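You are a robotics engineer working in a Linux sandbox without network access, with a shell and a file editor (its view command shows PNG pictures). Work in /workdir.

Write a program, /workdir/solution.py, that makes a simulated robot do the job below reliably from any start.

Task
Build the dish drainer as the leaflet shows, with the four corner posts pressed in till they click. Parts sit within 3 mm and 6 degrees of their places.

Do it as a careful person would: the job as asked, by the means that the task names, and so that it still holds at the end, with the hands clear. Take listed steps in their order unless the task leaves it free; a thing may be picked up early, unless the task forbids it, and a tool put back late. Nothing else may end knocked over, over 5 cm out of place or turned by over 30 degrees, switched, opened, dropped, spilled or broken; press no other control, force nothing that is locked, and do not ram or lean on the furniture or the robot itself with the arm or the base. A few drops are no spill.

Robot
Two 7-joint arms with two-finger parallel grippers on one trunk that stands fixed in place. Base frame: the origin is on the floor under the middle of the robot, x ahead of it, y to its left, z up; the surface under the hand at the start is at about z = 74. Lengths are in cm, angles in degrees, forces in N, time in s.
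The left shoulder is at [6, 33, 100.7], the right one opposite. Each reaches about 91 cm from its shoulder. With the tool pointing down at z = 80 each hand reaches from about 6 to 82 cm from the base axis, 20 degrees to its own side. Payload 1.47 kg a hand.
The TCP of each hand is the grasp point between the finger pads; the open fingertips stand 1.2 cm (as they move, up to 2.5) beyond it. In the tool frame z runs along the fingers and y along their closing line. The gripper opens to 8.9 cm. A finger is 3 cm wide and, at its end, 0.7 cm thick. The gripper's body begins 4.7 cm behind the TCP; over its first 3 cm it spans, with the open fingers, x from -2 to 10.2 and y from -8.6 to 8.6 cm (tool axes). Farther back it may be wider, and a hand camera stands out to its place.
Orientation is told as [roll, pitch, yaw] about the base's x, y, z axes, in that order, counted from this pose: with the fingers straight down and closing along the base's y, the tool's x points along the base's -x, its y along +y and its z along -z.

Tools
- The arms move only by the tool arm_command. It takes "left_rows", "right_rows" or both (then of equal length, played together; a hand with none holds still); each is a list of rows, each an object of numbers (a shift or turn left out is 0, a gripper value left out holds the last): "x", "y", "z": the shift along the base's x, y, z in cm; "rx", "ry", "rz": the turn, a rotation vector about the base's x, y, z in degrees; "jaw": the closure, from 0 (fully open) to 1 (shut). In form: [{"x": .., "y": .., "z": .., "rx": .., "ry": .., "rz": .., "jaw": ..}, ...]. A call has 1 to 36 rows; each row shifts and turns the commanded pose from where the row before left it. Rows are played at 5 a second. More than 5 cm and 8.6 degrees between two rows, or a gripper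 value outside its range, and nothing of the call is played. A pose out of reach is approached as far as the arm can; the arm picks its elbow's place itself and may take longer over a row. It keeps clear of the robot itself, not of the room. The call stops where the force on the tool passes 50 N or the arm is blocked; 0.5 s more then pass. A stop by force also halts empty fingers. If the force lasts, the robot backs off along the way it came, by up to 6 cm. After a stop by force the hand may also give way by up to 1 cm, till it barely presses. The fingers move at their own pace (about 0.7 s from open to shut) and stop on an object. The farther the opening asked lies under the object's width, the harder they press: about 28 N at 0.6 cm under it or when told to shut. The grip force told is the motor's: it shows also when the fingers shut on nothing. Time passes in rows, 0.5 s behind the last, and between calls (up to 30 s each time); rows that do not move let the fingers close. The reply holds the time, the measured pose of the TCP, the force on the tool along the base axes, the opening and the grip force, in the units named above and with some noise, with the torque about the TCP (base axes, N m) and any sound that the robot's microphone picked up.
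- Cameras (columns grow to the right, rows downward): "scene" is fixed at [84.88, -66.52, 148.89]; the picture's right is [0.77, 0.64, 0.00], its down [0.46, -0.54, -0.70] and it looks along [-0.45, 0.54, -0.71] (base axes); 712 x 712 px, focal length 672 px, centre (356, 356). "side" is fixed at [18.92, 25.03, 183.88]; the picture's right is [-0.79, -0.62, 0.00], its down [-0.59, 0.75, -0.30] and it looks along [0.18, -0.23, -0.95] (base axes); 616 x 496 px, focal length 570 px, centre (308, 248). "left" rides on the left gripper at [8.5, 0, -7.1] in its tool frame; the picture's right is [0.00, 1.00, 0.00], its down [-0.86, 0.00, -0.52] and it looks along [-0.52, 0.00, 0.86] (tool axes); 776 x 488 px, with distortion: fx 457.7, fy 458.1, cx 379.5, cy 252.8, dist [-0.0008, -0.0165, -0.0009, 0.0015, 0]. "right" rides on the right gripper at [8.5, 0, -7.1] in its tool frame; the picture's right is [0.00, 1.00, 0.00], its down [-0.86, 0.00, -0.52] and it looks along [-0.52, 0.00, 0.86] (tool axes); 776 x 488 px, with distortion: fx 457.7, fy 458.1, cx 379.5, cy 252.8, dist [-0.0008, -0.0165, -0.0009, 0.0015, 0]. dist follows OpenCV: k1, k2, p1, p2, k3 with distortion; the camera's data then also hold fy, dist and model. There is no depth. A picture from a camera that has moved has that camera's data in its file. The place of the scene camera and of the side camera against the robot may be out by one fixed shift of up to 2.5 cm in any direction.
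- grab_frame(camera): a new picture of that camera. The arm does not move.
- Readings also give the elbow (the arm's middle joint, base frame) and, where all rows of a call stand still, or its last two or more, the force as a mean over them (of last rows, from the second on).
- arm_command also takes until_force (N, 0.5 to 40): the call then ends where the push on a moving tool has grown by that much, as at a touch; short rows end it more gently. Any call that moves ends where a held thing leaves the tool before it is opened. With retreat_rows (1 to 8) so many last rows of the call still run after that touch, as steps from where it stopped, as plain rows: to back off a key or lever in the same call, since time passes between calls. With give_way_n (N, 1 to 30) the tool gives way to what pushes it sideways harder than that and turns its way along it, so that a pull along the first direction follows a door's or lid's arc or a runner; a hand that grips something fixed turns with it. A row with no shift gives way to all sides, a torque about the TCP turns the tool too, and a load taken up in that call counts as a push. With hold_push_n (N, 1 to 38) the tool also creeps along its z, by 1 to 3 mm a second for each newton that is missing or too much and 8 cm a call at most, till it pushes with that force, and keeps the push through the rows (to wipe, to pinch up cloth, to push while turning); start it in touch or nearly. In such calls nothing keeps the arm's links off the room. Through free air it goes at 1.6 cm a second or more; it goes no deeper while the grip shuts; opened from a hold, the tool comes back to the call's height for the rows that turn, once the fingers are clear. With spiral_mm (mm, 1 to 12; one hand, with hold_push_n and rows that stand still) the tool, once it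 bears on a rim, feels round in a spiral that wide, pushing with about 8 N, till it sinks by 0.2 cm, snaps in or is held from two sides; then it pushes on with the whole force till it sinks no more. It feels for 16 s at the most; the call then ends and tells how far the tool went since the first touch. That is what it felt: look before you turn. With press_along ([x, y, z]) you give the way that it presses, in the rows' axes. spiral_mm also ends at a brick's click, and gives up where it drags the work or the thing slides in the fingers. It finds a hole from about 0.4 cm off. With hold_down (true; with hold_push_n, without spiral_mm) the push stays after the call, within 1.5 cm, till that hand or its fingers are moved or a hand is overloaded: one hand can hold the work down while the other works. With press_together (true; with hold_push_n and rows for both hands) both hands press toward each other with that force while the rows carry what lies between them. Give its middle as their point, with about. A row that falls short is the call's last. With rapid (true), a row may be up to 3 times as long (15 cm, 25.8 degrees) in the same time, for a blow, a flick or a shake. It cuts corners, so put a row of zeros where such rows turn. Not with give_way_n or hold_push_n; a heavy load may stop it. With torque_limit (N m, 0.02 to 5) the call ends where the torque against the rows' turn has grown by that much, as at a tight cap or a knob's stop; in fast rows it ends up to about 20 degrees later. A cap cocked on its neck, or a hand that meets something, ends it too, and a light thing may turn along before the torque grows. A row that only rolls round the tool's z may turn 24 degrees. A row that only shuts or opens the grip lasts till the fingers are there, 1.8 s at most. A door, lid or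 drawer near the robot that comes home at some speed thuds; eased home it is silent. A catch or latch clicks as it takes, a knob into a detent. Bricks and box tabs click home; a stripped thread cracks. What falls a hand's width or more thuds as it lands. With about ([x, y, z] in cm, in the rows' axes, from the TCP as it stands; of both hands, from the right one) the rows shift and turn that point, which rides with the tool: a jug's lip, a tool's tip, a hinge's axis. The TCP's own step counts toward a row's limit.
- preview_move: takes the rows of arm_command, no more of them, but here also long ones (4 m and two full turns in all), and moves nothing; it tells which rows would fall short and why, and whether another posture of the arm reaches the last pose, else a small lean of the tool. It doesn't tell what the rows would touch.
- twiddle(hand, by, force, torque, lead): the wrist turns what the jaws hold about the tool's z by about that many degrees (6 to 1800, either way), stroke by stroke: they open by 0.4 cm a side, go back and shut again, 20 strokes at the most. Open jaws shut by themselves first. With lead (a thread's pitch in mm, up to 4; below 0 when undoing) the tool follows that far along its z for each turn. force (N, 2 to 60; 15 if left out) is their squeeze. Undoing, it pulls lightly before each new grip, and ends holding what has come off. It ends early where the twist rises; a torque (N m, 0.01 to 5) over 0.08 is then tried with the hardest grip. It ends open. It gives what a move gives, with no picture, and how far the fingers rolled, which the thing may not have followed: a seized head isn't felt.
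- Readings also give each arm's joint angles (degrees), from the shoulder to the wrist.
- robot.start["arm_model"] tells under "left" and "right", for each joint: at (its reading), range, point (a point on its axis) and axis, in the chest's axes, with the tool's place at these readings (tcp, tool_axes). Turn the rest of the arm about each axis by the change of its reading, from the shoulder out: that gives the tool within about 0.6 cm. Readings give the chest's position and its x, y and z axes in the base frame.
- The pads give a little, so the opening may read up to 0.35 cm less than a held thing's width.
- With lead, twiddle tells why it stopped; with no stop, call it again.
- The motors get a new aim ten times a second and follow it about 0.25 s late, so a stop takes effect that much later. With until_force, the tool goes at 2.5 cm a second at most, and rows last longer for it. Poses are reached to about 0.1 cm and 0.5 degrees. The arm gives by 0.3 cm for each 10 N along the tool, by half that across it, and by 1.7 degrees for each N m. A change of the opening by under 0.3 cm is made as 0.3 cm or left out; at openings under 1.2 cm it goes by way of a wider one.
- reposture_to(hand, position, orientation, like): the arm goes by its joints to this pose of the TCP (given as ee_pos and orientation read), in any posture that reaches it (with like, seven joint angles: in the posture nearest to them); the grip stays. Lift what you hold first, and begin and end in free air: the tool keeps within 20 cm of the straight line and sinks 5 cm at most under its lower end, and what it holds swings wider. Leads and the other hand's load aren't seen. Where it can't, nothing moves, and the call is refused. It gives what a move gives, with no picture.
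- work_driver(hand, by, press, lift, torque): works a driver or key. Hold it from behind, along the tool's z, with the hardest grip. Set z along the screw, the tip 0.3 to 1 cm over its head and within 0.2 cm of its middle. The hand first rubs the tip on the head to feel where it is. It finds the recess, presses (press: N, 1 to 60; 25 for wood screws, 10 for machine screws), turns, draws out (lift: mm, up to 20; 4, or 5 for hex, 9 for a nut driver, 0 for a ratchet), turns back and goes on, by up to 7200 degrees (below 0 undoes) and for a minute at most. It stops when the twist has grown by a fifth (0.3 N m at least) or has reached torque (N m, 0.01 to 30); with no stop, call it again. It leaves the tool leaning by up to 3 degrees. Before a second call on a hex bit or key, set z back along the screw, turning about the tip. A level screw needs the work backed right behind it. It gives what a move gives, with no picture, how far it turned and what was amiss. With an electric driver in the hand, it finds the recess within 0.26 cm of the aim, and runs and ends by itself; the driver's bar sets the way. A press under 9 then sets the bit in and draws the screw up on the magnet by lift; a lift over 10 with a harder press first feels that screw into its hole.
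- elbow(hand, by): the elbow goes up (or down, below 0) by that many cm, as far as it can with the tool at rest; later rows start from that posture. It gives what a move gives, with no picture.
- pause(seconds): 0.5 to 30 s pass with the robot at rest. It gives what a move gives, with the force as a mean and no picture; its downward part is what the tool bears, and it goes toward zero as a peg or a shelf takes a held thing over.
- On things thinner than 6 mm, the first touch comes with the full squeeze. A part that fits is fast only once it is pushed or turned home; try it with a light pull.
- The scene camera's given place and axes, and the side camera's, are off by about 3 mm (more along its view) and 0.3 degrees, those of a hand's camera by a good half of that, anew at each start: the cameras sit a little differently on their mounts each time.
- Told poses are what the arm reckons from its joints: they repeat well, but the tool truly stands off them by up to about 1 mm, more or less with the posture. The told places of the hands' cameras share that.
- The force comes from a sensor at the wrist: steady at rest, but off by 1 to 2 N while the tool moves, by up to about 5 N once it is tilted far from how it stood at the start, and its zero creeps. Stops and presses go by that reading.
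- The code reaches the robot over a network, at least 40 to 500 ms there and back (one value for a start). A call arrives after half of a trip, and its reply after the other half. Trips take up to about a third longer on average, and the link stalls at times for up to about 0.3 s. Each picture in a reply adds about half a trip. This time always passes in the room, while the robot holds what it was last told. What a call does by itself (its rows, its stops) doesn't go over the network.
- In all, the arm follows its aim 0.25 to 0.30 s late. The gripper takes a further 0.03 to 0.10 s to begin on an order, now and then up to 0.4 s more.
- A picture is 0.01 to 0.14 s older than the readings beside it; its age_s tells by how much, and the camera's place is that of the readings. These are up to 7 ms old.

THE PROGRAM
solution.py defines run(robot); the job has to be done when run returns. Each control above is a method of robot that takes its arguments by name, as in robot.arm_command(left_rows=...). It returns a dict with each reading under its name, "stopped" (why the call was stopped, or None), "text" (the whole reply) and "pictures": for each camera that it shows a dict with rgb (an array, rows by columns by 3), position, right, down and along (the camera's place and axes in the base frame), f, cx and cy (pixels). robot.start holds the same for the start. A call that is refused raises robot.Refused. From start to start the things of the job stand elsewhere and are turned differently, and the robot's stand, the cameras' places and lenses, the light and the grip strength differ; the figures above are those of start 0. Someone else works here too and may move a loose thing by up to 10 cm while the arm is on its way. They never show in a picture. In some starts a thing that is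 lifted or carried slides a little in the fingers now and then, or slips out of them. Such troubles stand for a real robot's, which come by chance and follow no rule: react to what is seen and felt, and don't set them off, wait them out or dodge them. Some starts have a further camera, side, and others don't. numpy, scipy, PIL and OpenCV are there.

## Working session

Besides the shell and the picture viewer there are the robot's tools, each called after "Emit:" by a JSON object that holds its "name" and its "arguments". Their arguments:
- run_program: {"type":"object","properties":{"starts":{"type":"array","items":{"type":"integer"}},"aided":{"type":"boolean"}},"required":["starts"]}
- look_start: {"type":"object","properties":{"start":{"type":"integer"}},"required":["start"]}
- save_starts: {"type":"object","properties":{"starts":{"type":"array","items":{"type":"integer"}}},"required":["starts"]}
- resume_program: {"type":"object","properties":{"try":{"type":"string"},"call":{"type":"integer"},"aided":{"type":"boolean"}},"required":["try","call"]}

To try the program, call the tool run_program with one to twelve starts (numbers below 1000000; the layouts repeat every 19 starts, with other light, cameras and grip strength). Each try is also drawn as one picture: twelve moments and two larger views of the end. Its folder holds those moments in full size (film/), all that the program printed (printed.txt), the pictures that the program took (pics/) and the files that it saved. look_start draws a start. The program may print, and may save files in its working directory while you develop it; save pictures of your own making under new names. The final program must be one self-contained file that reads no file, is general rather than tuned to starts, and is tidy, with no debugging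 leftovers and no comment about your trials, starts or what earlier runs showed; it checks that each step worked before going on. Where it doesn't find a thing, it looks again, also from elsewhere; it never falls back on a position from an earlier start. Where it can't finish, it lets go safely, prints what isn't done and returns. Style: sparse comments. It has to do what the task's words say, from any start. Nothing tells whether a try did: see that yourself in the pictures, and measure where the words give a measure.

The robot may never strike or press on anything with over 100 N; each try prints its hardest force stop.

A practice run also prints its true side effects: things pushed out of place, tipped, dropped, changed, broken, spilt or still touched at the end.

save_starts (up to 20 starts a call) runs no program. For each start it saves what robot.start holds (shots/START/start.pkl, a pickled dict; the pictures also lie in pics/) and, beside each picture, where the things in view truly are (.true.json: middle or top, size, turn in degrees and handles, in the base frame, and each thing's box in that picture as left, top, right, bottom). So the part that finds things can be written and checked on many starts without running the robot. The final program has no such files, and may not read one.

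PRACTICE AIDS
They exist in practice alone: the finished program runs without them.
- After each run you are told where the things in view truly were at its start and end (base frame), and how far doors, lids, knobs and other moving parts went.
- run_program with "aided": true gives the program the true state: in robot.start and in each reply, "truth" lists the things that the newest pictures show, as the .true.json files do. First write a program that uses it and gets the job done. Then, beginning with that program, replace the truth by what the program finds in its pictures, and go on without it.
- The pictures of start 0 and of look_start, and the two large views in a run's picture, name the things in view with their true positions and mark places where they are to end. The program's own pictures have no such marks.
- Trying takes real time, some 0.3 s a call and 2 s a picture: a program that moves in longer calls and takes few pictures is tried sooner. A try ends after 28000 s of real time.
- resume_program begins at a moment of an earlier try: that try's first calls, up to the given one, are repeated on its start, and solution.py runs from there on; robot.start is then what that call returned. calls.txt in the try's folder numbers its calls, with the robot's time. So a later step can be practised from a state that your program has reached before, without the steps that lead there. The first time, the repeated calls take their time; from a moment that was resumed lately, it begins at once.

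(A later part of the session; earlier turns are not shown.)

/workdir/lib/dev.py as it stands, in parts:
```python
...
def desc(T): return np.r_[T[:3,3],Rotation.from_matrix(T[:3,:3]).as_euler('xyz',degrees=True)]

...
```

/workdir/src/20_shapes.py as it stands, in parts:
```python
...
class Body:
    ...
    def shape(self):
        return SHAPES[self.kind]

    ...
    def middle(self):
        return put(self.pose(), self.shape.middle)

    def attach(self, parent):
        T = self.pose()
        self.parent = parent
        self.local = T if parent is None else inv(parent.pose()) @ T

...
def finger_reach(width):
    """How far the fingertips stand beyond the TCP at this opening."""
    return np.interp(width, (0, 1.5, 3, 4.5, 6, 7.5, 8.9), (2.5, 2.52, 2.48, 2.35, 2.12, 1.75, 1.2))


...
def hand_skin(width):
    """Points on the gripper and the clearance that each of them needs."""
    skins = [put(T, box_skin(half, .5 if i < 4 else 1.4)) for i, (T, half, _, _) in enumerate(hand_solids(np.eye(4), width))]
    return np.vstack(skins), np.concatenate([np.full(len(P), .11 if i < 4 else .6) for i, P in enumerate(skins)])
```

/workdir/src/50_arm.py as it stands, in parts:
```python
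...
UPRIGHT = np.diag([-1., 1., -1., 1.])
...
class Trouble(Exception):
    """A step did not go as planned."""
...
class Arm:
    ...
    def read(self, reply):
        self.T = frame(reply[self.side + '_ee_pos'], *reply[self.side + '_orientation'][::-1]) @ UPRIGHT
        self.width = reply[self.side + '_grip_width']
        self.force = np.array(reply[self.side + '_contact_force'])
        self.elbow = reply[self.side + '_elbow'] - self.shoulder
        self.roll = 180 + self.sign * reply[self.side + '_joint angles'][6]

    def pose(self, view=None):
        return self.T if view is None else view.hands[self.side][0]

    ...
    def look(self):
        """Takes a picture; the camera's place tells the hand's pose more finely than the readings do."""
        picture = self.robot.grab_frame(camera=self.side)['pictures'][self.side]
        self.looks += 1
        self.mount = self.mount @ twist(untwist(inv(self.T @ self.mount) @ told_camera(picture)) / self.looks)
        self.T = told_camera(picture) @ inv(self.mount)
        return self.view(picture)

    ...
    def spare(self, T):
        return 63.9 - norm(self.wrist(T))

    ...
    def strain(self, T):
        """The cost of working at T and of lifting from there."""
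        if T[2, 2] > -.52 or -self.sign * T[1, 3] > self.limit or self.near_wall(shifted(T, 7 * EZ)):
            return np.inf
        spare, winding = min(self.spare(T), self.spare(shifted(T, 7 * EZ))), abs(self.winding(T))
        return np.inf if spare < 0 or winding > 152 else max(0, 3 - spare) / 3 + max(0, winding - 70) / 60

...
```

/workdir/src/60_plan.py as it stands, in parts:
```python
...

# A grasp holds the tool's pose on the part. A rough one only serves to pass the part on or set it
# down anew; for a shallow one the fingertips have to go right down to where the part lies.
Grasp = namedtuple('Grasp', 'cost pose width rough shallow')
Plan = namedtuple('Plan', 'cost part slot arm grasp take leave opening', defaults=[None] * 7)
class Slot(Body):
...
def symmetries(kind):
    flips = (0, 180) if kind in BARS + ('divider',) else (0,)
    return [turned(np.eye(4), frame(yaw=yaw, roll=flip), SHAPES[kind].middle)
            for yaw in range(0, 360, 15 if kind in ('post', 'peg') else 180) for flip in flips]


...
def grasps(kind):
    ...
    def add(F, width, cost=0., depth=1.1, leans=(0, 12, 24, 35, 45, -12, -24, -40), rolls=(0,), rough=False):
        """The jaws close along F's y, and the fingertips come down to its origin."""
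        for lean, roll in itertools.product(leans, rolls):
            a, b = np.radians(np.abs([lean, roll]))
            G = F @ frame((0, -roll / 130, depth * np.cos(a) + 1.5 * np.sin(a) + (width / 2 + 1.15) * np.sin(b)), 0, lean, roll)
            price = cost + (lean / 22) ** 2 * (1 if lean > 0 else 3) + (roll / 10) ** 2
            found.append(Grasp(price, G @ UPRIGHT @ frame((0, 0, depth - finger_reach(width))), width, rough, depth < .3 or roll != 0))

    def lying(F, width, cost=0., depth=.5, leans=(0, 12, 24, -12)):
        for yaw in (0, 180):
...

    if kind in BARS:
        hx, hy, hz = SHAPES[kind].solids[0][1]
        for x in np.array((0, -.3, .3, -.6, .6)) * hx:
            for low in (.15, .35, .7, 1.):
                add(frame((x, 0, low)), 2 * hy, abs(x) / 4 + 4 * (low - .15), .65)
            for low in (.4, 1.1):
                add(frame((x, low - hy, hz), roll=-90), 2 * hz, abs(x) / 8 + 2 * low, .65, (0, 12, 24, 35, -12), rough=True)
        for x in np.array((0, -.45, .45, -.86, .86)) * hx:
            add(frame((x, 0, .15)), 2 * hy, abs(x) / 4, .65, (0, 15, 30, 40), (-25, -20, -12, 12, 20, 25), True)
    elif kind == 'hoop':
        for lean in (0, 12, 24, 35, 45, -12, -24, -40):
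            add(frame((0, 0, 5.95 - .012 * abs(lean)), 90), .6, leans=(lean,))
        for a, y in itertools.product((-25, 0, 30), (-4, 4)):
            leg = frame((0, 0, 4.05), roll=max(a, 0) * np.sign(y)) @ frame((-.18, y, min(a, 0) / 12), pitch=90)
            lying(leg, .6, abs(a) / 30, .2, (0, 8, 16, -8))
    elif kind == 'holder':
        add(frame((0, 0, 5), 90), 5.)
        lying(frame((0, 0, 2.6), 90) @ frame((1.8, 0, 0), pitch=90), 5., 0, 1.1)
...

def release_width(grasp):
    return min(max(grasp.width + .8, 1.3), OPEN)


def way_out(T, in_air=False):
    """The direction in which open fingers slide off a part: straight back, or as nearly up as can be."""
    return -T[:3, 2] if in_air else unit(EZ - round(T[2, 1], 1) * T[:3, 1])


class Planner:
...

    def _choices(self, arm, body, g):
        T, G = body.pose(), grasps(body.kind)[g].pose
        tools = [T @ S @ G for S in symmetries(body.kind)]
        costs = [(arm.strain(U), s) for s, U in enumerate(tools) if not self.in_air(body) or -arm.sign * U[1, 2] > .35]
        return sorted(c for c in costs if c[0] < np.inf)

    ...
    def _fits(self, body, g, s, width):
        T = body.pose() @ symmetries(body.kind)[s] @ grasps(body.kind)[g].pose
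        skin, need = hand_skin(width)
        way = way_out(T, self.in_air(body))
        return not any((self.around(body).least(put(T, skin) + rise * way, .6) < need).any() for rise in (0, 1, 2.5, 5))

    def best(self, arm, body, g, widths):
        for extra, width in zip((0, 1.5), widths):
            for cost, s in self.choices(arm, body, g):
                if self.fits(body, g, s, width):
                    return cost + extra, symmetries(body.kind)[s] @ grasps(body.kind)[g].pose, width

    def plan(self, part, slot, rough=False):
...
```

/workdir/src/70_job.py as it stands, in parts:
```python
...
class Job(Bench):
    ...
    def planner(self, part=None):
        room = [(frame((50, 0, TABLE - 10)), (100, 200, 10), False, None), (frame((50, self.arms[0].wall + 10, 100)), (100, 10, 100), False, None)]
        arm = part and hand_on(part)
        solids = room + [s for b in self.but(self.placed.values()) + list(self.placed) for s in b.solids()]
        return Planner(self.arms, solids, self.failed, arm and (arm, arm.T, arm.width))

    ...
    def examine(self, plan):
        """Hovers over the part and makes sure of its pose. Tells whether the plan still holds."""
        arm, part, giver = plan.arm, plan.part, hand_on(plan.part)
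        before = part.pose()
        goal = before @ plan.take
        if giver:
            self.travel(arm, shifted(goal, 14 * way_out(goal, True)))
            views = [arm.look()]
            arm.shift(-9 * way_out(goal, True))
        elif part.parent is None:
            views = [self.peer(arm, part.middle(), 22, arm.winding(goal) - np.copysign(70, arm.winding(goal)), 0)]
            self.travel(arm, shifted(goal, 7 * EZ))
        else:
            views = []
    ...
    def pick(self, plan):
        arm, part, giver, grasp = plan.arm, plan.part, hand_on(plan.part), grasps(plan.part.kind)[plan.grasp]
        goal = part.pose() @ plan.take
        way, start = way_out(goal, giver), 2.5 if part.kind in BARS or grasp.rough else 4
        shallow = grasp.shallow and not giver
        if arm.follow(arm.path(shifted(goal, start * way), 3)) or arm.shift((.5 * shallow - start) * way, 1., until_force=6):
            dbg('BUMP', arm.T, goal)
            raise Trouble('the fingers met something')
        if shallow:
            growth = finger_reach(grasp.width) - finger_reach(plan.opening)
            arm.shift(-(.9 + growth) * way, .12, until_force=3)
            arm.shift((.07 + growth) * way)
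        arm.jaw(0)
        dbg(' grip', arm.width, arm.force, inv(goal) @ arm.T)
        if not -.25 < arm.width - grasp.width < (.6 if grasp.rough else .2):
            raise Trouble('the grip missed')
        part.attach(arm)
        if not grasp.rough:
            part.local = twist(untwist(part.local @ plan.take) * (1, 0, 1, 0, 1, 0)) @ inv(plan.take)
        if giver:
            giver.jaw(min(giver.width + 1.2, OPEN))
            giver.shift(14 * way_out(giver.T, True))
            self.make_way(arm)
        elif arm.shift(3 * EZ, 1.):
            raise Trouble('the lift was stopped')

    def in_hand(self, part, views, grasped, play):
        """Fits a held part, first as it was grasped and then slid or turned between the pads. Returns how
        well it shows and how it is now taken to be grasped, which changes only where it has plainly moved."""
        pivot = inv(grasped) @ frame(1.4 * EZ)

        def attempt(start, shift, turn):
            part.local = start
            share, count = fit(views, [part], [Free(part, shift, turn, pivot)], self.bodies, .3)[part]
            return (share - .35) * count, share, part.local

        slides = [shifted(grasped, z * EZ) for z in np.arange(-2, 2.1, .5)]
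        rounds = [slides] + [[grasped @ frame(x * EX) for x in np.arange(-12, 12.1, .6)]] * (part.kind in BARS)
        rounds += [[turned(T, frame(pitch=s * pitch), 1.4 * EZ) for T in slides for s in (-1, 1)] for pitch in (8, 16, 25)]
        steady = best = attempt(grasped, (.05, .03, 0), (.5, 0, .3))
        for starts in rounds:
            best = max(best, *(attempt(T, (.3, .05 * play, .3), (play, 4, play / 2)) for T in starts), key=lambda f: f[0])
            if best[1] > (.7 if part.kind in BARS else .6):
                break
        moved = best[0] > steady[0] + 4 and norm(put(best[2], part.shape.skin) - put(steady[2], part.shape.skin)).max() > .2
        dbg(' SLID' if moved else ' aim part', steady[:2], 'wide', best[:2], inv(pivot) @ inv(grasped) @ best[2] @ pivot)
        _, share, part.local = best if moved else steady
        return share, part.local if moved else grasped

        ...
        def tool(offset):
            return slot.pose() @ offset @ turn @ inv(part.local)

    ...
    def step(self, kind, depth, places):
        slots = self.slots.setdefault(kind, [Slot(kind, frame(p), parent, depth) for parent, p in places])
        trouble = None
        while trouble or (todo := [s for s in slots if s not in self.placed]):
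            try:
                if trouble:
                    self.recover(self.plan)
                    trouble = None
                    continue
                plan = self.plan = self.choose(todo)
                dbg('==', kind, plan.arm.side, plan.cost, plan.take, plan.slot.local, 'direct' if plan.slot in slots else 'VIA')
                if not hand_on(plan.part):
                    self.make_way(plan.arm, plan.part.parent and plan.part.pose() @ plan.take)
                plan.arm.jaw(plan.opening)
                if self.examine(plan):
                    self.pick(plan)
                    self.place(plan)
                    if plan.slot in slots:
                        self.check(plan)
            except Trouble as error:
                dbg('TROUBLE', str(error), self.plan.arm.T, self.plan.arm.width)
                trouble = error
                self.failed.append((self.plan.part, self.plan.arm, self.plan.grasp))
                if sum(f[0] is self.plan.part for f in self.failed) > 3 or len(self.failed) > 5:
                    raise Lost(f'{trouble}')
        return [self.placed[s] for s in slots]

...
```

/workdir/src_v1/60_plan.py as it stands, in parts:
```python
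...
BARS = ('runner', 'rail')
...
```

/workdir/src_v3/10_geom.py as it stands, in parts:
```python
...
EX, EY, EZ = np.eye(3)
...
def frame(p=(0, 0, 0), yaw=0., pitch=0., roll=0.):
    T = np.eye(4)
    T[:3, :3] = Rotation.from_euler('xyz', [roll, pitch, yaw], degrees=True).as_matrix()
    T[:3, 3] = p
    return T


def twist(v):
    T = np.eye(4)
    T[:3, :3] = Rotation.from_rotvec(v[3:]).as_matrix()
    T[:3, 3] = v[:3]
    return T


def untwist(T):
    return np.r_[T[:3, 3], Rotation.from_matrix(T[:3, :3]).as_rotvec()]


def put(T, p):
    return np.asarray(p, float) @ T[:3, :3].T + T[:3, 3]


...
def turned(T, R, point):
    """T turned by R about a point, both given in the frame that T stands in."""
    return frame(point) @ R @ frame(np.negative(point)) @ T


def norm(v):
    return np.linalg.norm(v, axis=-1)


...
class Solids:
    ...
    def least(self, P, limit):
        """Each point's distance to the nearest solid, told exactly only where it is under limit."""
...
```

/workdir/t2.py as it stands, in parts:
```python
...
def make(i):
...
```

```bash
cd /workdir && cat build.py lg.sh ev.sh hl.sh; cat lib/dev.py; cat t2.py; cat t9.py; ls; ls v runs | head -100
```

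```text
import glob,sys,re
s=''.join(open(f).read() for f in sorted(glob.glob('/workdir/src/*.py')))
mode=sys.argv[1] if len(sys.argv)>1 else 'dev'
if mode=='release': s=re.sub(r'(?m)^ *dbg\(.*\n','',s)
else: s+=open('/workdir/lib/hook.py').read()
if mode=='survey': s+='\nJob.build=lambda s: None\n'
if mode=='resume':
    import base64,zlib
    d=open(glob.glob(f'/workdir/runs/{sys.argv[2]}*')[0]+f'/state_{sys.argv[3]}.pkl','rb').read()
    s+=f'\nRESUME=({sys.argv[3]},{base64.b64encode(zlib.compress(d))!r})\n'
open('/workdir/solution.py','w').write(s)
for extra in sys.argv[4:] if mode=='resume' else sys.argv[2:]: open('/workdir/solution.py','a').write('\n'+(open(extra).read() if extra.endswith('.py') else extra)+'\n')
#!/bin/bash
# lg.sh RUN_startN [grep -v pattern] [from] [to]: compact log
f=$(ls -d /workdir/runs/$1*|head -1)/log.txt
grep -v -e cand -e "${2:-aim part}" $f | grep -v '^ ' | awk -v a=${3:-0} -v b=${4:-99999} '$1+0>=a && $1+0<=b' | cut -c1-260 | sed 's/-0\.00\b/0/g; s/\b0\.00\b/0/g; s/-0\.0\b/0/g; s/\b0\.0\b/0/g; s/\b0\././g; s/ True ()//' | awk '/==|TROUBLE/{printf "\n%s",$1} {$1=""; printf "%s;", $0}'; echo
#!/bin/bash
# ev.sh RUN: the unusual events of each start
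for d in /workdir/runs/$1_start*; do echo "--- $(basename $d)"; awk '/==/{k=$3" "$4} /TROUBLE|SLID|spiral|found|VIA|again|straighten|Lost|Error|BUMP|SHORT|real|GIVE|rake/{print $1,k":",substr($0,length($1)+2)}' $d/log.txt | grep -v "${2:-zzz}" | sed 's/; the commanded pose is now the measured one//; s/ it sank and bears again, or is held fro.*//; s/-0\.00\b/0/g; s/\b0\.00\b/0/g; s/-0\.0\b/0/g; s/\b0\.0\b/0/g; s/\b0\././g; s/  */ /g' | cut -c1-170; done
#!/bin/bash
for d in runs/$1_start*; do echo -n "$(basename $d): "; grep -e straighten -e "check hoop" -e AUDIT -e release $d/log.txt | awk '/AUDIT/{printf "\n    AUDIT "; next} /release/{if($3<1.2)printf "w%s ",$3; next} /check/{split($0,a,"|"); split(a[2],b," "); printf "%s ",b[2]; next}{printf "S "}'; echo; done
import os,glob,pickle,sys,numpy as np,cv2
sys.path.insert(0,'/workdir/lib')
from mont import mont
exec(compile(''.join(open(f).read() for f in sorted(glob.glob('/workdir/src/*.py'))+['/workdir/lib/hook.py']),'src','exec'))
np.set_printoptions(precision=3,suppress=True,linewidth=170)
def draw(view,bodies,scene=None,zoom=1,box=None,gamma=.8):
    im=view.image.astype(np.float32); l,w=im[...,0],im[...,1]
    im=np.dstack([l-.7*w,l,l+.3*w]).clip(0,255); im=(255*(im/255)**gamma).astype(np.uint8)
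    x0,y0,x1,y1=box or (0,0,*view.size)
    im=cv2.resize(im[y0:y1,x0:x1],None,fx=zoom,fy=zoom,interpolation=cv2.INTER_CUBIC)
    bl=view.blockers(scene or bodies)
    for b in bodies:
        e=Edges(view,b,bl)
        if len(e.index)<1: continue
        e.search(.05); s=e.support()
        for uv,q in zip(view.project(e.world()[0])[0],s):
            p=((uv-(x0,y0)+.5)*zoom-.5)
            c=(0,255,0) if q>.35 else (0,0,255)
            if zoom>=2: cv2.circle(im,tuple(int(round(a*16)) for a in p),14,c,-1,cv2.LINE_AA,4)
            else: cv2.circle(im,tuple(int(round(a*16)) for a in p),10,c,-1,cv2.LINE_AA,4)
    return im
def desc(T): return np.r_[T[:3,3],Rotation.from_matrix(T[:3,:3]).as_euler('xyz',degrees=True)]

class End(Exception): pass
class Replay:
    Refused=type('Refused',(Exception,),{})
    def __init__(s,run,stop=10**9):
        s.dir=glob.glob(f'/workdir/runs/{run}*')[0]; s.rec=[]; s.stop=stop
        f=open(s.dir+'/rec.pkl','rb')
        try:
            while 1: s.rec.append(pickle.load(f))
        except EOFError: pass
        files=sorted(f for f in glob.glob(s.dir+'/pics/*.png') if not f.split('/')[-1].startswith('000'))
        s.file=dict(zip([i for i,r in enumerate(s.rec) if r[0]=='grab_frame'],files))
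        NCALL[0]=0; s.start=s.get(0)
    def get(s,i):
        r=dict(s.rec[i][2]); r['pictures']={c:dict(p,rgb=cv2.imread(f)[...,::-1]) for c,p in r['pictures'].items() if os.path.exists(f:=s.file.get(i,f'{s.dir}/pics/000_{c}.png'))}
        return r
    def __getattr__(s,name):
        def call(**k):
            i=NCALL[0]+1
            if name=='elbow' and not (i<len(s.rec) and s.rec[i][0]=='elbow'): return s.get(max(j for j in range(i) if s.rec[j][0]!='grab_frame'))
            while name!='elbow' and i<len(s.rec) and s.rec[i][0]=='elbow': i+=1
            # skip or hold arm commands so that small changes in the settling do not break the replay
            if name!='arm_command' or 'until_force' in k or 'jaw' in list(k.values())[0][0]:
                while name!='elbow' and i<len(s.rec) and (s.rec[i][0]=='elbow' or s.rec[i][0]=='arm_command' and s.plain(i)): i+=1
            elif i<len(s.rec) and not (s.rec[i][0]=='arm_command' and s.plain(i)):
                j=i-1
                while s.rec[j][0]!='arm_command': j-=1
                return s.get(j)
            if i>=len(s.rec) or i>s.stop or s.rec[i][0]!=name: raise End(i)
            if i>NCALL[0]+1 and name=='grab_frame':
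                for a in s.job.arms: a.read(s.rec[i-1][2])
            NCALL[0]=i; return s.get(i)
        return call
    def plain(s,i):
        k=s.rec[i][1]; return 'until_force' not in k and 'jaw' not in list(k.values())[0][0]
FITS=[]
_fit=fit
def fit(views,bodies,free,scene,reach=.4):
    r=_fit(views,bodies,free,scene,reach)
    if NCALL[0] in SHOW: FITS.append((NCALL[0],[draw(v,bodies,scene,**SHOW[NCALL[0]]) for v in views]))
    return r
SHOW={}
def replay(run,stop=10**9,what='build'):
    r=Replay(run,stop); j=r.job=Job(r)
    try:
        j.survey()
        if what=='build': j.build()
    except (End,Lost): pass
    return j
def resume(run,call,stop=10**9):
    """replays from a saved state"""
    r=Replay(run,stop); NCALL[0]=call
    j=r.job=load_job(open(f'{r.dir}/state_{call}.pkl','rb').read(),r)
    try: j.build()
    except (End,Lost): pass
    return j
def calls(run,a,b):
    r=Replay(run)
    for i in range(a,min(b+1,len(r.rec))):
        n,k,rep,c=r.rec[i]
        side='left' if 'left_rows' in k or k.get('hand')=='left' else 'right'
        rows=k.get(side+'_rows') or []
        tot=np.array([[x.get(q,0) for q in('x','y','z','rx','ry','rz')] for x in rows]).sum(0) if rows else ''
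        if n=='grab_frame': print(c,'look',r.file.get(i,'').split('/')[-1]); continue
        print(c,side[0],n[:5],{q:w for q,w in k.items() if 'rows' not in q} or '',len(rows),'jaw %.2f'%rows[0]['jaw'] if rows and 'jaw' in rows[0] else ' '.join('%.1f'%t for t in tot),rep[side+'_ee_pos'],rep[side+'_contact_force'],rep[side+'_grip_width'],(rep['stopped'] or '')[:90],rep.get('heard',''))
# offline planner test on layouts
import sys,time; sys.path.insert(0,'lib')
from dev import *
import dev
dev.dbg=lambda *a:None
STATE=open('runs/010_start5/state_34.pkl','rb').read()
L=pickle.load(open('v/layouts.pkl','rb'))
def make(i):
    j=load_job(STATE,None); j.bodies=[]; j.homes=[]; j.boards=[]; j.placed={}; j.slots={}; j.failed=[]
    for k,T in L[i]:
        b=j.add(k,T)
        if k=='base': j.base=b
        if k in STOCK:
            j.boards.append(b)
            for part,local,depth in STOCK[k]: j.homes.append(Slot(part,local,b,depth)); j.add(part,local,b)
    c=j.centre=j.base.local[:3,3].copy()
    j.arms[0].limit,j.arms[1].limit=c[1]+21,29-c[1]; j.arms[0].wall=j.arms[1].wall=c[1]+61
    j.add('leaflet',frame(c+(18,0,0)))
    return j
def lean(T): return round(angle(T[:3,2],-EZ))
def do(j,todo):
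    out=''
    for n in range(5):
        p=j.choose(todo); a=p.arm
        out+='%s%d>%d'%(a.side[0].upper(),lean(p.part.pose()@p.take),lean(p.slot.pose()@p.leave))
        if p.slot.parent is None:
            a.T=p.slot.pose()@p.leave; a.width=grasps(p.part.kind)[p.grasp].width; p.part.parent=a; p.part.local=inv(p.take); out+='~'
        else:
            p.part.parent,p.part.local=p.slot.parent,p.slot.local
            if p.slot in todo: j.placed[p.slot]=p.part; return out
            out+='_'
    return out+'LOOP'
def sim(j,drop=None):
    res=[]
    def step(kind,depth,places):
        slots=[Slot(kind,frame(p),parent,depth) for parent,p in places]
        while todo:=[s for s in slots if s not in j.placed]:
            if drop: drop(j,kind,todo)
            res.append(kind[:2]+':'+do(j,todo))
        return [j.placed[s] for s in slots]
    j.step=step; j.audit=lambda:True
    try: j.build()
    except Lost as e: res.append('LOST '+str(e))
    return res
if __name__=='__main__':
  for i in map(int,sys.argv[1:]):
    t=time.time(); r=sim(make(i)); print(i,'%.0fs'%(time.time()-t),' '.join(x for x in r if not x.endswith('0>0') or len(x)>7),flush=True)
from t2 import *
import collections
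rng=np.random.default_rng(int(sys.argv[1]))
stat=collections.defaultdict(list)
for i in rng.permutation(19)[:int(sys.argv[2])]:
    j=make(i)
    def drop(j,kind,todo):
        part=[b for b in j.but(j.placed.values()) if b.kind==kind][0]
        if rng.random()<.4 and kind in('hoop','post','peg'): return
        old=part.parent,part.local
        sol=Solids([s for b in j.but([part]) for s in b.solids()])
        for n in range(999):
            lie=LYING[kind][rng.integers(len(LYING[kind]))]
            y=rng.uniform(-5,40) if kind in('runner','hoop') else rng.uniform(-45,12)
            T=frame(j.centre*(1,1,0)+(rng.uniform(-18,15),y,0),rng.uniform(0,360))@resting(kind,*lie,TABLE)
            T=flattened(part.shape,T,sol)
            if sunk(part.shape,T,sol,.03)==0: break
        part.parent,part.local=None,T
        saved=[(a.T,a.width) for a in j.arms]; t=time.time()
        placed=dict(j.placed); others=[b for b in j.but(j.placed.values()) if b.kind==kind and b is not part]
        j.placed.update({id(b):b for b in others})
        try: r=do(j,todo[:1])
        except Lost: r='LOST'
        stat[kind].append('%s[%d %s z%.0f %.0f,%.0f]%.0fs'%(r,i,''.join(str(a//90) for a in lie),part.shape.lowest(T)-74,*(part.middle()-j.centre)[:2],time.time()-t) if r=='LOST' or time.time()-t>8 else r)
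        j.placed=placed; part.parent,part.local=old
    sim(j,drop)
for k,v in stat.items(): print(k,len(v),sum('LOST' in x for x in v),' '.join(v))
build.py
ev.sh
hl.sh
lg.sh
lib
pics
runs
shots
solution.py
src
src_v1
src_v2
src_v3
start0
t1.py
t10.py
t11.py
t12.py
t2.py
t3.py
t4.py
t5.py
t6.py
t7.py
t8.py
t9.py
v
runs:
002_start0
003_start16
004_start0
005_start0
006_start0
007_start0
008_start0
009_start0
010_start1
010_start2
010_start4
010_start5
010_start7
010_start8
011_start16
011_start3
011_start6
011_start7
011_start8
011_start9
012_start10
012_start11
012_start12
012_start13
012_start14
012_start15
012_start16
012_start17
012_start3
012_start8
013_start15
014_start13
015_start10
016_start10
016_start12
016_start13
016_start14
016_start15
016_start16
016_start5
016_start7
017_start19
017_start20
017_start21
017_start22
017_start27
017_start31
017_start35
017_start36

v:
a.png
b.png
fit.pkl
fit2.pkl
h0.png
h1.png
hd.pkl
hoops.py
layouts.pkl
sc0.png
sc12.png
sc18.png
sc6.png
shapes_param.py
```

```bash
cd /workdir && cat lib/hook.py; cat t12.py; cp -r src src_v4; ls runs/016_start12 runs/016_start12/film | head -120 | tr '\n' ' '; tail -5 runs/016_start12/log.txt; tail -3 runs/016_start12/calls.txt
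```

```text
# ---- dev hook
import pickle, time, traceback
NCALL = [0]
def _fmt(a):
    if isinstance(a, str): return a
    if isinstance(a, np.ndarray) and a.shape == (4, 4):
        e = Rotation.from_matrix(a[:3, :3]).as_euler('xyz', degrees=True)
        return '<%.2f %.2f %.2f|%.1f %.1f %.1f>' % (*a[:3, 3], *e)
    if isinstance(a, (list, tuple, np.ndarray)): return '(' + ' '.join(map(_fmt, a)) + ')'
    if isinstance(a, (float, np.floating)): return '%.2f' % a
    return str(a)
LOGF = []
def dbg(*a):
    import warnings
    with warnings.catch_warnings():
        warnings.simplefilter('ignore')
        s = '%d ' % NCALL[0] + ' '.join(map(_fmt, a))
    print(s, file=LOGF[0], flush=True) if LOGF else print(s)
class Recorder:
    def __init__(s, robot):
        s.robot, s.start, s.Refused = robot, robot.start, robot.Refused
        s.f = open('rec.pkl', 'wb'); s.save('start', {}, robot.start)
    def save(s, name, k, r):
        r = dict(r); r['pictures'] = {c: {a: b for a, b in p.items() if a != 'rgb'} for c, p in (r.get('pictures') or {}).items()}
        pickle.dump((name, k, r, NCALL[0]), s.f); s.f.flush()
    def __getattr__(s, name):
        def call(**k):
            r = getattr(s.robot, name)(**k); NCALL[0] += 1; s.save(name, k, r); return r
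        return call

import io, base64, zlib
class _P(pickle.Pickler):
    def persistent_id(s, o):
        if isinstance(o, type) and globals().get(o.__name__) is o and o.__name__ in ('Job', 'Arm', 'Body', 'Slot', 'View', 'Plan', 'Grasp'): return o.__name__
        if type(o).__name__ in ('Recorder', 'Replay'): return 'robot'
        if type(o).__name__ == 'View': return 'none'
def dump_job(job):
    f = io.BytesIO(); keep = [a.__dict__.pop('reply', None) for a in job.arms]
    _P(f).dump(job)
    for a, r in zip(job.arms, keep): a.reply = r
    return f.getvalue()
def load_job(data, robot):
    u = type('U', (pickle.Unpickler,), dict(persistent_load=lambda s, i: robot if i == 'robot' else None if i == 'none' else globals()[i]))(io.BytesIO(data))
    return u.load()
_choose = Job.choose
def choose(s, *a, **k):
    if LOGF: open('state_%d.pkl' % NCALL[0], 'wb').write(dump_job(s))
    return _choose(s, *a, **k)
Job.choose = choose
RESUME = None
_run = run
def run(robot):
    LOGF.append(open('log.txt', 'w')); t = time.time()
    try:
        if RESUME:
            NCALL[0] = RESUME[0]
            job = load_job(zlib.decompress(base64.b64decode(RESUME[1])), Recorder(robot))
            for a in job.arms: a.read(robot.start)
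            job.build()
        else: _run(Recorder(robot))
    except Exception: dbg(traceback.format_exc()); print(traceback.format_exc()[-300:])
    dbg('real', time.time() - t, 'cpu', time.process_time())
STOP_AFTER = None
_check = Job.check
def check(s, plan):
    global STOP_AFTER
    _check(s, plan)
    if STOP_AFTER is not None:
        STOP_AFTER -= 1
        if STOP_AFTER <= 0: raise Lost('dev stop')
Job.check = check
# draw the believed parts into the pictures of a call range: t12.py RUN STATE FROM TO KIND
import sys; sys.path.insert(0,'lib')
from dev import *
run,st,a,b,kind=sys.argv[1],*map(int,sys.argv[2:5]),sys.argv[5]
r=Replay(run); off=r.rec[0][3]
j=load_job(open(f'{r.dir}/state_{st}.pkl','rb').read(),r)
ims=[]
for i in range(st+1-off,b+1-off):
    n,k,rep,c=r.rec[i]
    if n!='grab_frame':
        for x in j.arms: x.read(rep)
    elif c>=a:
        arm=[x for x in j.arms if x.side==k['camera']][0]
        v=arm.view(r.get(i)['pictures'][arm.side]); ims.append(draw(v,[p for p in j.bodies if p.kind==kind],j.bodies))
mont('v/a.png',ims,2,float(sys.argv[6]) if len(sys.argv)>6 else .8)
runs/016_start12: calls.txt film film.png log.txt pics printed.txt rec.pkl solution.py state_112.pkl state_132.pkl state_151.pkl state_179.pkl state_221.pkl state_248.pkl state_268.pkl state_289.pkl state_31.pkl state_311.pkl state_339.pkl state_359.pkl state_380.pkl state_399.pkl state_421.pkl state_442.pkl state_463.pkl state_53.pkl state_74.pkl state_94.pkl  runs/016_start12/film: 00_0s.png 01_39s.png 02_85s.png 03_151s.png 04_214s.png 05_300s.png 06_414s.png 07_574s.png 08_800s.png 09_936s.png 10_1098s.png 11_1283s.png 589  check hoop 0.66 72 <-0.06 0.00 0.00|0.0 4.8 0.3>
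591  straighten (0.04 -0.06 -0.05) (-0.40 -0.20 1.80)
592   drawn (0.02 0.12 -0.06) (-0.10 -0.20 0.70)
594  check hoop 0.65 72 <-0.06 0.00 0.00|0.0 4.7 0.2>
594 real 1341.01 cpu 112.28
592 1279.7 s arm_command
593 1281.7 s arm_command
594 1282.3 s grab_frame
```

View /workdir/start0/pics/000_scene.png

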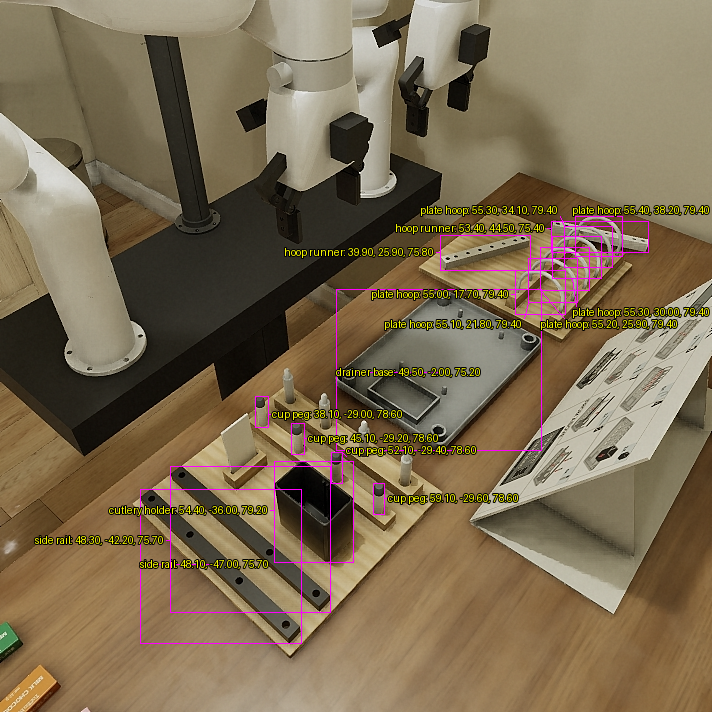

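```bash
cd /workdir && grep -h -e "aim part" -e SLID runs/016_start*/log.txt runs/017_start*/log.txt | python3 -c "
import sys,re,numpy as np
R=[]
for l in sys.stdin:
    n=list(map(float,re.findall(r'-?\d+\.\d+',l)))
    R.append([('SLID' in l)]+n)
R=np.array(R); print(R.shape)
np.set_printoptions(precision=2,suppress=True,linewidth=150)
a=R[R[:,0]==0]; d=a[:,3]-a[:,1]
print('steady score pct',np.percentile(a[:,1],[1,10,50,90]), 'share',np.percentile(a[:,2],[0,1,10,50]))
print(a[d>0.08*a[:,1]+3][:,1:])
print('SLID'); print(R[R[:,0]==1][:,1:])
"
```

```text
(427, 11)
steady score pct [ 21.23  31.47  60.91 112.12] share [0.54 0.59 0.66 0.73]
[[ 62.22   0.61  74.2    0.67   0.05  -0.06   0.05   0.6   -0.1    0.3 ]
 [ 36.39   0.68  46.2    0.78   0.2   -0.03  -0.13   0.2   -0.3    0.  ]
 [ 40.71   0.73  47.99   0.79   0.2   -0.03  -0.13   0.1   -0.2    0.  ]
 [ 23.03   0.69  27.92   0.75  -0.01  -0.     0.06  -0.1    1.    -0.  ]
 [ 28.79   0.63  34.77   0.67   0.14  -0.01  -0.03   0.     0.6   -0.  ]
 [ 25.38   0.59  32.53   0.65   0.13  -0.01   0.01  -0.1    1.8   -0.  ]
 [ 79.6    0.68  92.27   0.73  -0.01   0.04   0.06   0.1   -0.1   -0.1 ]
 [ 72.96   0.68  90.96   0.76  -0.02   0.03   0.07   0.1   -0.     0.1 ]
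 [ 35.05   0.78  40.93   0.83  -0.03   0.04   0.02   0.     0.8    0.  ]
 [ 26.     0.7   33.21   0.76  -0.04   0.02   0.11   0.2    1.2    0.  ]
 [ 22.77   0.66  28.01   0.72  -0.08   0.03   0.05   0.4    0.8    0.  ]
 [ 29.64   0.69  35.62   0.76  -0.11   0.01   0.06   0.2    1.     0.  ]
 [ 32.88   0.64  40.94   0.7    0.06   0.06  -0.07   1.     0.3   -0.  ]
 [ 90.33   0.72 110.91   0.81   0.05   0.    -0.07  -0.6    0.2   -0.2 ]
 [ 18.14   0.61  23.83   0.69  -0.07   0.02   0.07  -0.1    1.3   -0.  ]
 [112.02   0.76 127.49   0.82   0.05   0.02  -0.06   0.3    0.3    0.3 ]
 [123.65   0.82 137.5    0.87   0.05   0.02  -0.06  -0.     0.4    0.3 ]
 [ 29.51   0.65  37.39   0.72  -0.05   0.02   0.09   0.2    0.9    0.  ]
 [ 25.32   0.67  30.58   0.74  -0.03  -0.01   0.07   0.2    1.     0.  ]
 [ 73.08   0.66  82.78   0.69  -0.07  -0.04   0.04   0.5   -0.6    0.3 ]
 [ 79.51   0.74  90.85   0.8    0.11   0.01  -0.14  -0.    -0.3   -0.3 ]
 [102.48   0.77 116.61   0.84   0.09   0.01  -0.08  -0.3   -0.2   -0.1 ]
 [137.47   0.77 168.42   0.87   0.01   0.01   0.04   1.5   -0.3    0.2 ]
 [153.22   0.82 176.24   0.89  -0.01   0.     0.04   0.9   -0.3    0.1 ]
 [ 88.86   0.67 125.28   0.79   0.03   0.02   0.13   0.4   -0.1    0.  ]
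 [ 99.31   0.71 126.87   0.81   0.04   0.02   0.12   0.1   -0.2    0.1 ]
 [114.27   0.58 239.5    0.8   -0.03   0.06   0.06   5.5    0.     0.8 ]
 [112.01   0.68 151.69   0.8    0.08   0.02   0.06   1.3   -0.2    0.2 ]
 [120.48   0.71 160.36   0.83   0.09   0.01   0.06   0.9   -0.3   -0.  ]
 [107.92   0.74 120.92   0.79   0.03  -0.    -0.08  -0.4   -0.1    0.  ]]
SLID
[[ 53.6    0.61  79.88   0.73  -0.23   0.04   0.69  -0.     2.1   -0.2 ]
 [ 16.91   0.53  44.03   0.79  -0.03   0.04   0.24   0.2    0.4    0.  ]
 [ 17.83   0.41 113.33   0.75  -0.11   0.04   0.25   0.5   -0.3    0.  ]
 [ 36.86   0.57  61.59   0.72  -0.01   0.03  -0.31   0.1    0.5    0.3 ]
 [ 28.41   0.7   38.62   0.78  -0.14   0.03   0.15   0.1    1.4    0.  ]
 [ 68.98   0.64  86.23   0.72   0.06   0.01  -0.06   0.7   -0.6    0.  ]
 [ -4.34   0.33 118.96   0.81  -0.26  -0.     0.32  -0.5   -0.3   -0.1 ]
 [ 14.75   0.5   20.71   0.56   0.16   0.    -0.17  -0.1    0.1   -0.  ]
 [ 71.38   0.6  125.63   0.79  -0.04   0.01   0.17  -0.1   -0.3    0.1 ]
 [ 25.11   0.5   71.08   0.78  -0.03   0.02   1.01  -0.4   -0.2    0.3 ]
 [ 38.4    0.58  55.79   0.68   0.01  -0.01  -0.23  -0.    -0.2    0.4 ]
 [ 27.95   0.52  54.77   0.68  -0.    -0.    -0.7    0.1   -0.1    0.2 ]
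 [ 76.1    0.7  101.4    0.81   0.05   0.03   0.14  -0.5   -0.1    0.2 ]
 [ 24.     0.5   56.66   0.7    0.01   0.    -0.61   0.1    0.3    0.2 ]
 [ 36.79   0.76  44.6    0.73   0.17  -0.01   0.11  -0.2   -2.2    0.  ]
 [ 21.77   0.48  66.1    0.76   0.04  -0.     0.94   1.    -1.2    0.3 ]
 [ 30.56   0.53  60.94   0.71   0.06   0.01  -0.62   0.2   -0.2    0.2 ]
 [ 30.04   0.53  57.48   0.69   0.02  -0.    -0.65   0.3   -0.3    0.2 ]
 [ 42.08   0.61  68.77   0.77   0.04   0.    -0.45   0.1    0.3    0.1 ]
 [ 36.67   0.58  68.5    0.77  -0.01  -0.    -0.64   0.1    0.4    0.1 ]
 [ 30.45   0.47  84.71   0.68   0.1    0.02   0.24   0.2    0.1    0.1 ]
 [  1.5    0.36 125.59   0.79   0.1    0.02   0.25   0.4   -0.2    0.  ]
 [-57.2    0.2   88.41   0.7   -8.51   0.1    0.02  -0.    -0.4   -0.5 ]
 [ 32.5    0.47 129.59   0.8   -0.06   0.01   0.24   0.3   -0.1    0.1 ]
 [ 31.87   0.54  69.99   0.78   0.07   0.    -0.7   -0.    -0.3    0.2 ]
 [ 94.95   0.7  114.64   0.77  -0.07   0.     0.1    0.1   -0.3   -0.1 ]
 [ 67.48   0.6  131.79   0.83  -0.05   0.     0.21   0.3    0.1   -0.1 ]
 [ 32.8    0.55  65.25   0.75  -0.     0.01  -0.63   0.     0.2   -0.  ]
 [ 19.13   0.39 214.21   0.8   -0.11   0.07   0.12   1.6   -2.     0.5 ]
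 [ 36.64   0.46 154.44   0.81  -0.02   0.     0.11  -0.8    2.    -0.1 ]]
```

```bash
cd /workdir && python - <<'EOF'
import re
def sub(f,a,b,n=1):
    s=open(f).read(); assert s.count(a)>=1,(f,a); assert n!=1 or s.count(a)==1,(f,a,s.count(a)); open(f,'w').write(s.replace(a,b))
P='src/60_plan.py'; J='src/70_job.py'
sub(P,'''# A grasp holds the tool's pose on the part. A rough one only serves to pass the part on or set it
# down anew; for a shallow one the fingertips have to go right down to where the part lies.
Grasp = namedtuple('Grasp', 'cost pose width rough shallow')''','''# A grasp holds the tool's pose on the part. The tool may come to it rocked sideways, so that the part
# turns as the jaws shut. A rough grasp only serves to pass the part on or set it down anew; for a
# shallow one the fingertips have to go right down to where the part lies.
Grasp = namedtuple('Grasp', 'cost pose rock width rough shallow')''')
sub(P,'''        for lean, roll in itertools.product(leans, rolls):
            a, b = np.radians(np.abs([lean, roll]))
            G = F @ frame((0, -roll / 130, depth * np.cos(a) + 1.5 * np.sin(a) + (width / 2 + 1.15) * np.sin(b)), 0, lean, roll)
            price = cost + (lean / 22) ** 2 * (1 if lean > 0 else 3) + (roll / 10) ** 2
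            found.append(Grasp(price, G @ UPRIGHT @ frame((0, 0, depth - finger_reach(width))), width, rough, depth < .3 or roll != 0))
''','''        for lean, roll in itertools.product(leans, rolls):
            a = np.radians(abs(lean))
            G = frame((0, 0, depth * np.cos(a) + 1.5 * np.sin(a)), 0, lean) @ UPRIGHT @ frame((0, 0, depth - finger_reach(width)))
            rocked = turned(G, frame(roll=roll), (0, -np.sign(roll) * (width / 2 + 1.15), 0))
            price = cost + (lean / 22) ** 2 * (1 if lean > 0 else 3) + (roll / 10) ** 2
            found.append(Grasp(price, F @ G, inv(G) @ rocked, width, rough, depth < .3 or roll != 0))
''')
sub(P,'''        for x in np.array((0, -.45, .45, -.86, .86)) * hx:
            add(frame((x, 0, .15)), 2 * hy, abs(x) / 4, .65, (0, 15, 30, 40), (-25, -20, -12, 12, 20, 25), True)
''','''        for x in np.arange(-4, 4.1):
            add(frame((x, 0, .15)), 2 * hy, 1 + abs(x) / 4, .65, (0, 15), (-24, -18, -14, -9, 9, 14, 18, 24))
''')
sub(P,'''        T, G = body.pose(), grasps(body.kind)[g].pose
        tools = [T @ S @ G for S in symmetries(body.kind)]
''','''        tools = [self.tool(body, g, s) for s in range(len(symmetries(body.kind)))]
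''')
sub(P,'''    def _choices(self''','''    def tool(self, body, g, s):
        grasp = grasps(body.kind)[g]
        T = body.pose() @ symmetries(body.kind)[s] @ grasp.pose
        return T if isinstance(body, Slot) else T @ grasp.rock

    def _choices(self''')
sub(P,'''        T = body.pose() @ symmetries(body.kind)[s] @ grasps(body.kind)[g].pose
        skin, need = hand_skin(width)
''','''        T, (skin, need) = self.tool(body, g, s), hand_skin(width)
''')
sub(P,'''def release_width(grasp):''','''def taking(plan):
    """The tool's pose as the jaws shut."""
    return plan.part.pose() @ plan.take @ grasps(plan.part.kind)[plan.grasp].rock


def release_width(grasp):''')
sub(J,'''        before = part.pose()
        goal = before @ plan.take
''','''        before, goal = part.pose(), taking(plan)
''')
sub(J,'''        goal = part.pose() @ plan.take
        way, start = way_out(goal, giver), 2.5 if part.kind in BARS or grasp.rough else 4
''','''        goal, loose = taking(plan), part.parent is None
        way, start = way_out(goal, giver), 2.5 if part.kind in BARS else 4.4
''')
sub(J,'''        if not grasp.rough:
            part.local = twist(untwist(part.local @ plan.take) * (1, 0, 1, 0, 1, 0)) @ inv(plan.take)
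''','''        if not grasp.rough:
            part.local = twist(untwist(grasp.rock @ part.local @ plan.take) * (1, 0, 1, 0, 1, 0)) @ inv(plan.take)
        if loose and part.kind in BARS:
            expected = part.middle()
            self.in_hand(part, [arm.look()], part.local, 1)
            if norm(part.middle() - expected) > 1.5:
                part.attach(None)
                raise Trouble(f'the {part.kind} has been moved')
''')
sub(J,'''plan.part.parent and plan.part.pose() @ plan.take)''','''plan.part.parent and taking(plan))''')
sub(J,'''        rounds = [slides] + [[grasped @ frame(x * EX) for x in np.arange(-12, 12.1, .6)]] * (part.kind in BARS)
''','''        axis = np.eye(3)[np.abs(grasped[0, :3]).argmax()]
        span = np.ptp(part.shape.skin @ axis) / 2 + 2
        rounds = [slides, [grasped @ frame(x * axis) for x in np.arange(-span, span, .6)]]
''')
sub(J,'''        moved = best[0] > steady[0] + 4 and norm(put(best[2], part.shape.skin) - put(steady[2], part.shape.skin)).max() > .2
''','''        moved = best[0] > steady[0] + .15 * abs(steady[0]) + 4
''')
EOF
python t2.py 9 3 16 5 14 0
```

```text
9 7s LOST no runner can be gripped and brought to its place
3 4s ru:L0>45~R45>0 pe:R12>12
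16 6s ru:L24>50~R46>12 ru:L12>46~R50>24
5 3s ru:L12>12
14 2s ru:R3>0
0 2s ru:L6>0
```

```bash
cd /workdir && cat > t13.py <<'EOF'
from t2 import *
j=make(9); part=max((b for b in j.bodies if b.kind=='runner'),key=lambda b:b.middle()[0])
print(desc(part.pose())); print([desc(b.pose())[:3] for b in j.bodies if b.kind=='hoop'], desc(j.boards[1].pose()),desc(j.boards[0].pose()))
pl=j.planner(); arm=j.arms[1]; out=[]
for roll in range(10,22,1):
  for lean in (0,10,20,-10):
    for x in np.arange(-6,6.1,.5):
      for s,S in enumerate(symmetries('runner')):
       for sg in (-1,1):
        a=np.radians(abs(lean)); depth=.65; width=2
        G=frame((0,0,depth*np.cos(a)+1.5*np.sin(a)),0,lean)@UPRIGHT@frame((0,0,depth-finger_reach(width)))
        T=part.pose()@S@frame((x,0,.15))@turned(G,frame(roll=sg*roll),(0,-sg*(2.15),0))
        if arm.strain(T)<np.inf:
            skin,need=hand_skin(2.9); w=way_out(T)
            c=np.array([pl.around(part).least(put(T,skin)+r*w,1.5)-need for r in (0,1,2.5,5)]).min(0)
            big=need>.5
            out.append((c[big].min(),c[~big].min(),roll,lean,T[1,3],arm.spare(T),skin[big][c[big].argmin()]))
for o in sorted(out,key=lambda o:-o[0])[:12]: print(np.round(o[:6],2),o[6])
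EOF
python t13.py
```

```text
[82.9 29.7 74.   0.   0.  88. ]
[array([72.529, 15.402, 75.2  ]), array([72.457, 19.501, 75.2  ]), array([72.386, 23.6  , 75.2  ]), array([72.314, 27.7  , 75.2  ]), array([72.243, 31.799, 75.2  ]), array([72.171, 35.898, 75.2  ])] [64.351 25.51  74.     0.     0.     1.   ] [ 62.674 -36.407  74.      0.      0.      2.   ]
[ -0.28   0.05  13.   -10.    34.9    0.47] [-1.64  5.   -4.5 ]
[-0.34  0.06 13.    0.   33.72  0.42] [-1.64 -5.   -4.5 ]
[-0.34  0.06 13.    0.   34.22  0.39] [ 3.   5.  -4.5]
[-0.39  0.05 13.   10.   34.4   0.47] [-1.64 -5.   -4.5 ]
[-0.41  0.05 16.   20.   36.36  0.15] [ 1.84  5.   -4.5 ]
[-0.41  0.06 14.    0.   33.72  0.85] [ 1.84 -5.   -4.5 ]
[-0.41  0.05 13.   10.   34.9   0.47] [-2.8 -5.  -4.5]
[ -0.42   0.05  14.   -10.    33.05   0.59] [ 1.84 -5.   -4.5 ]
[ -0.42   0.05  14.   -10.    34.9    0.9 ] [-1.64  5.   -4.5 ]
[-0.43  0.05 14.   10.   33.05  0.59] [ 1.84  5.   -4.5 ]
[-0.43  0.06 14.    0.   34.22  0.83] [-1.64  5.   -4.5 ]
[-0.45  0.06 13.    0.   33.22  0.44] [ 1.84  5.   -4.5 ]
```

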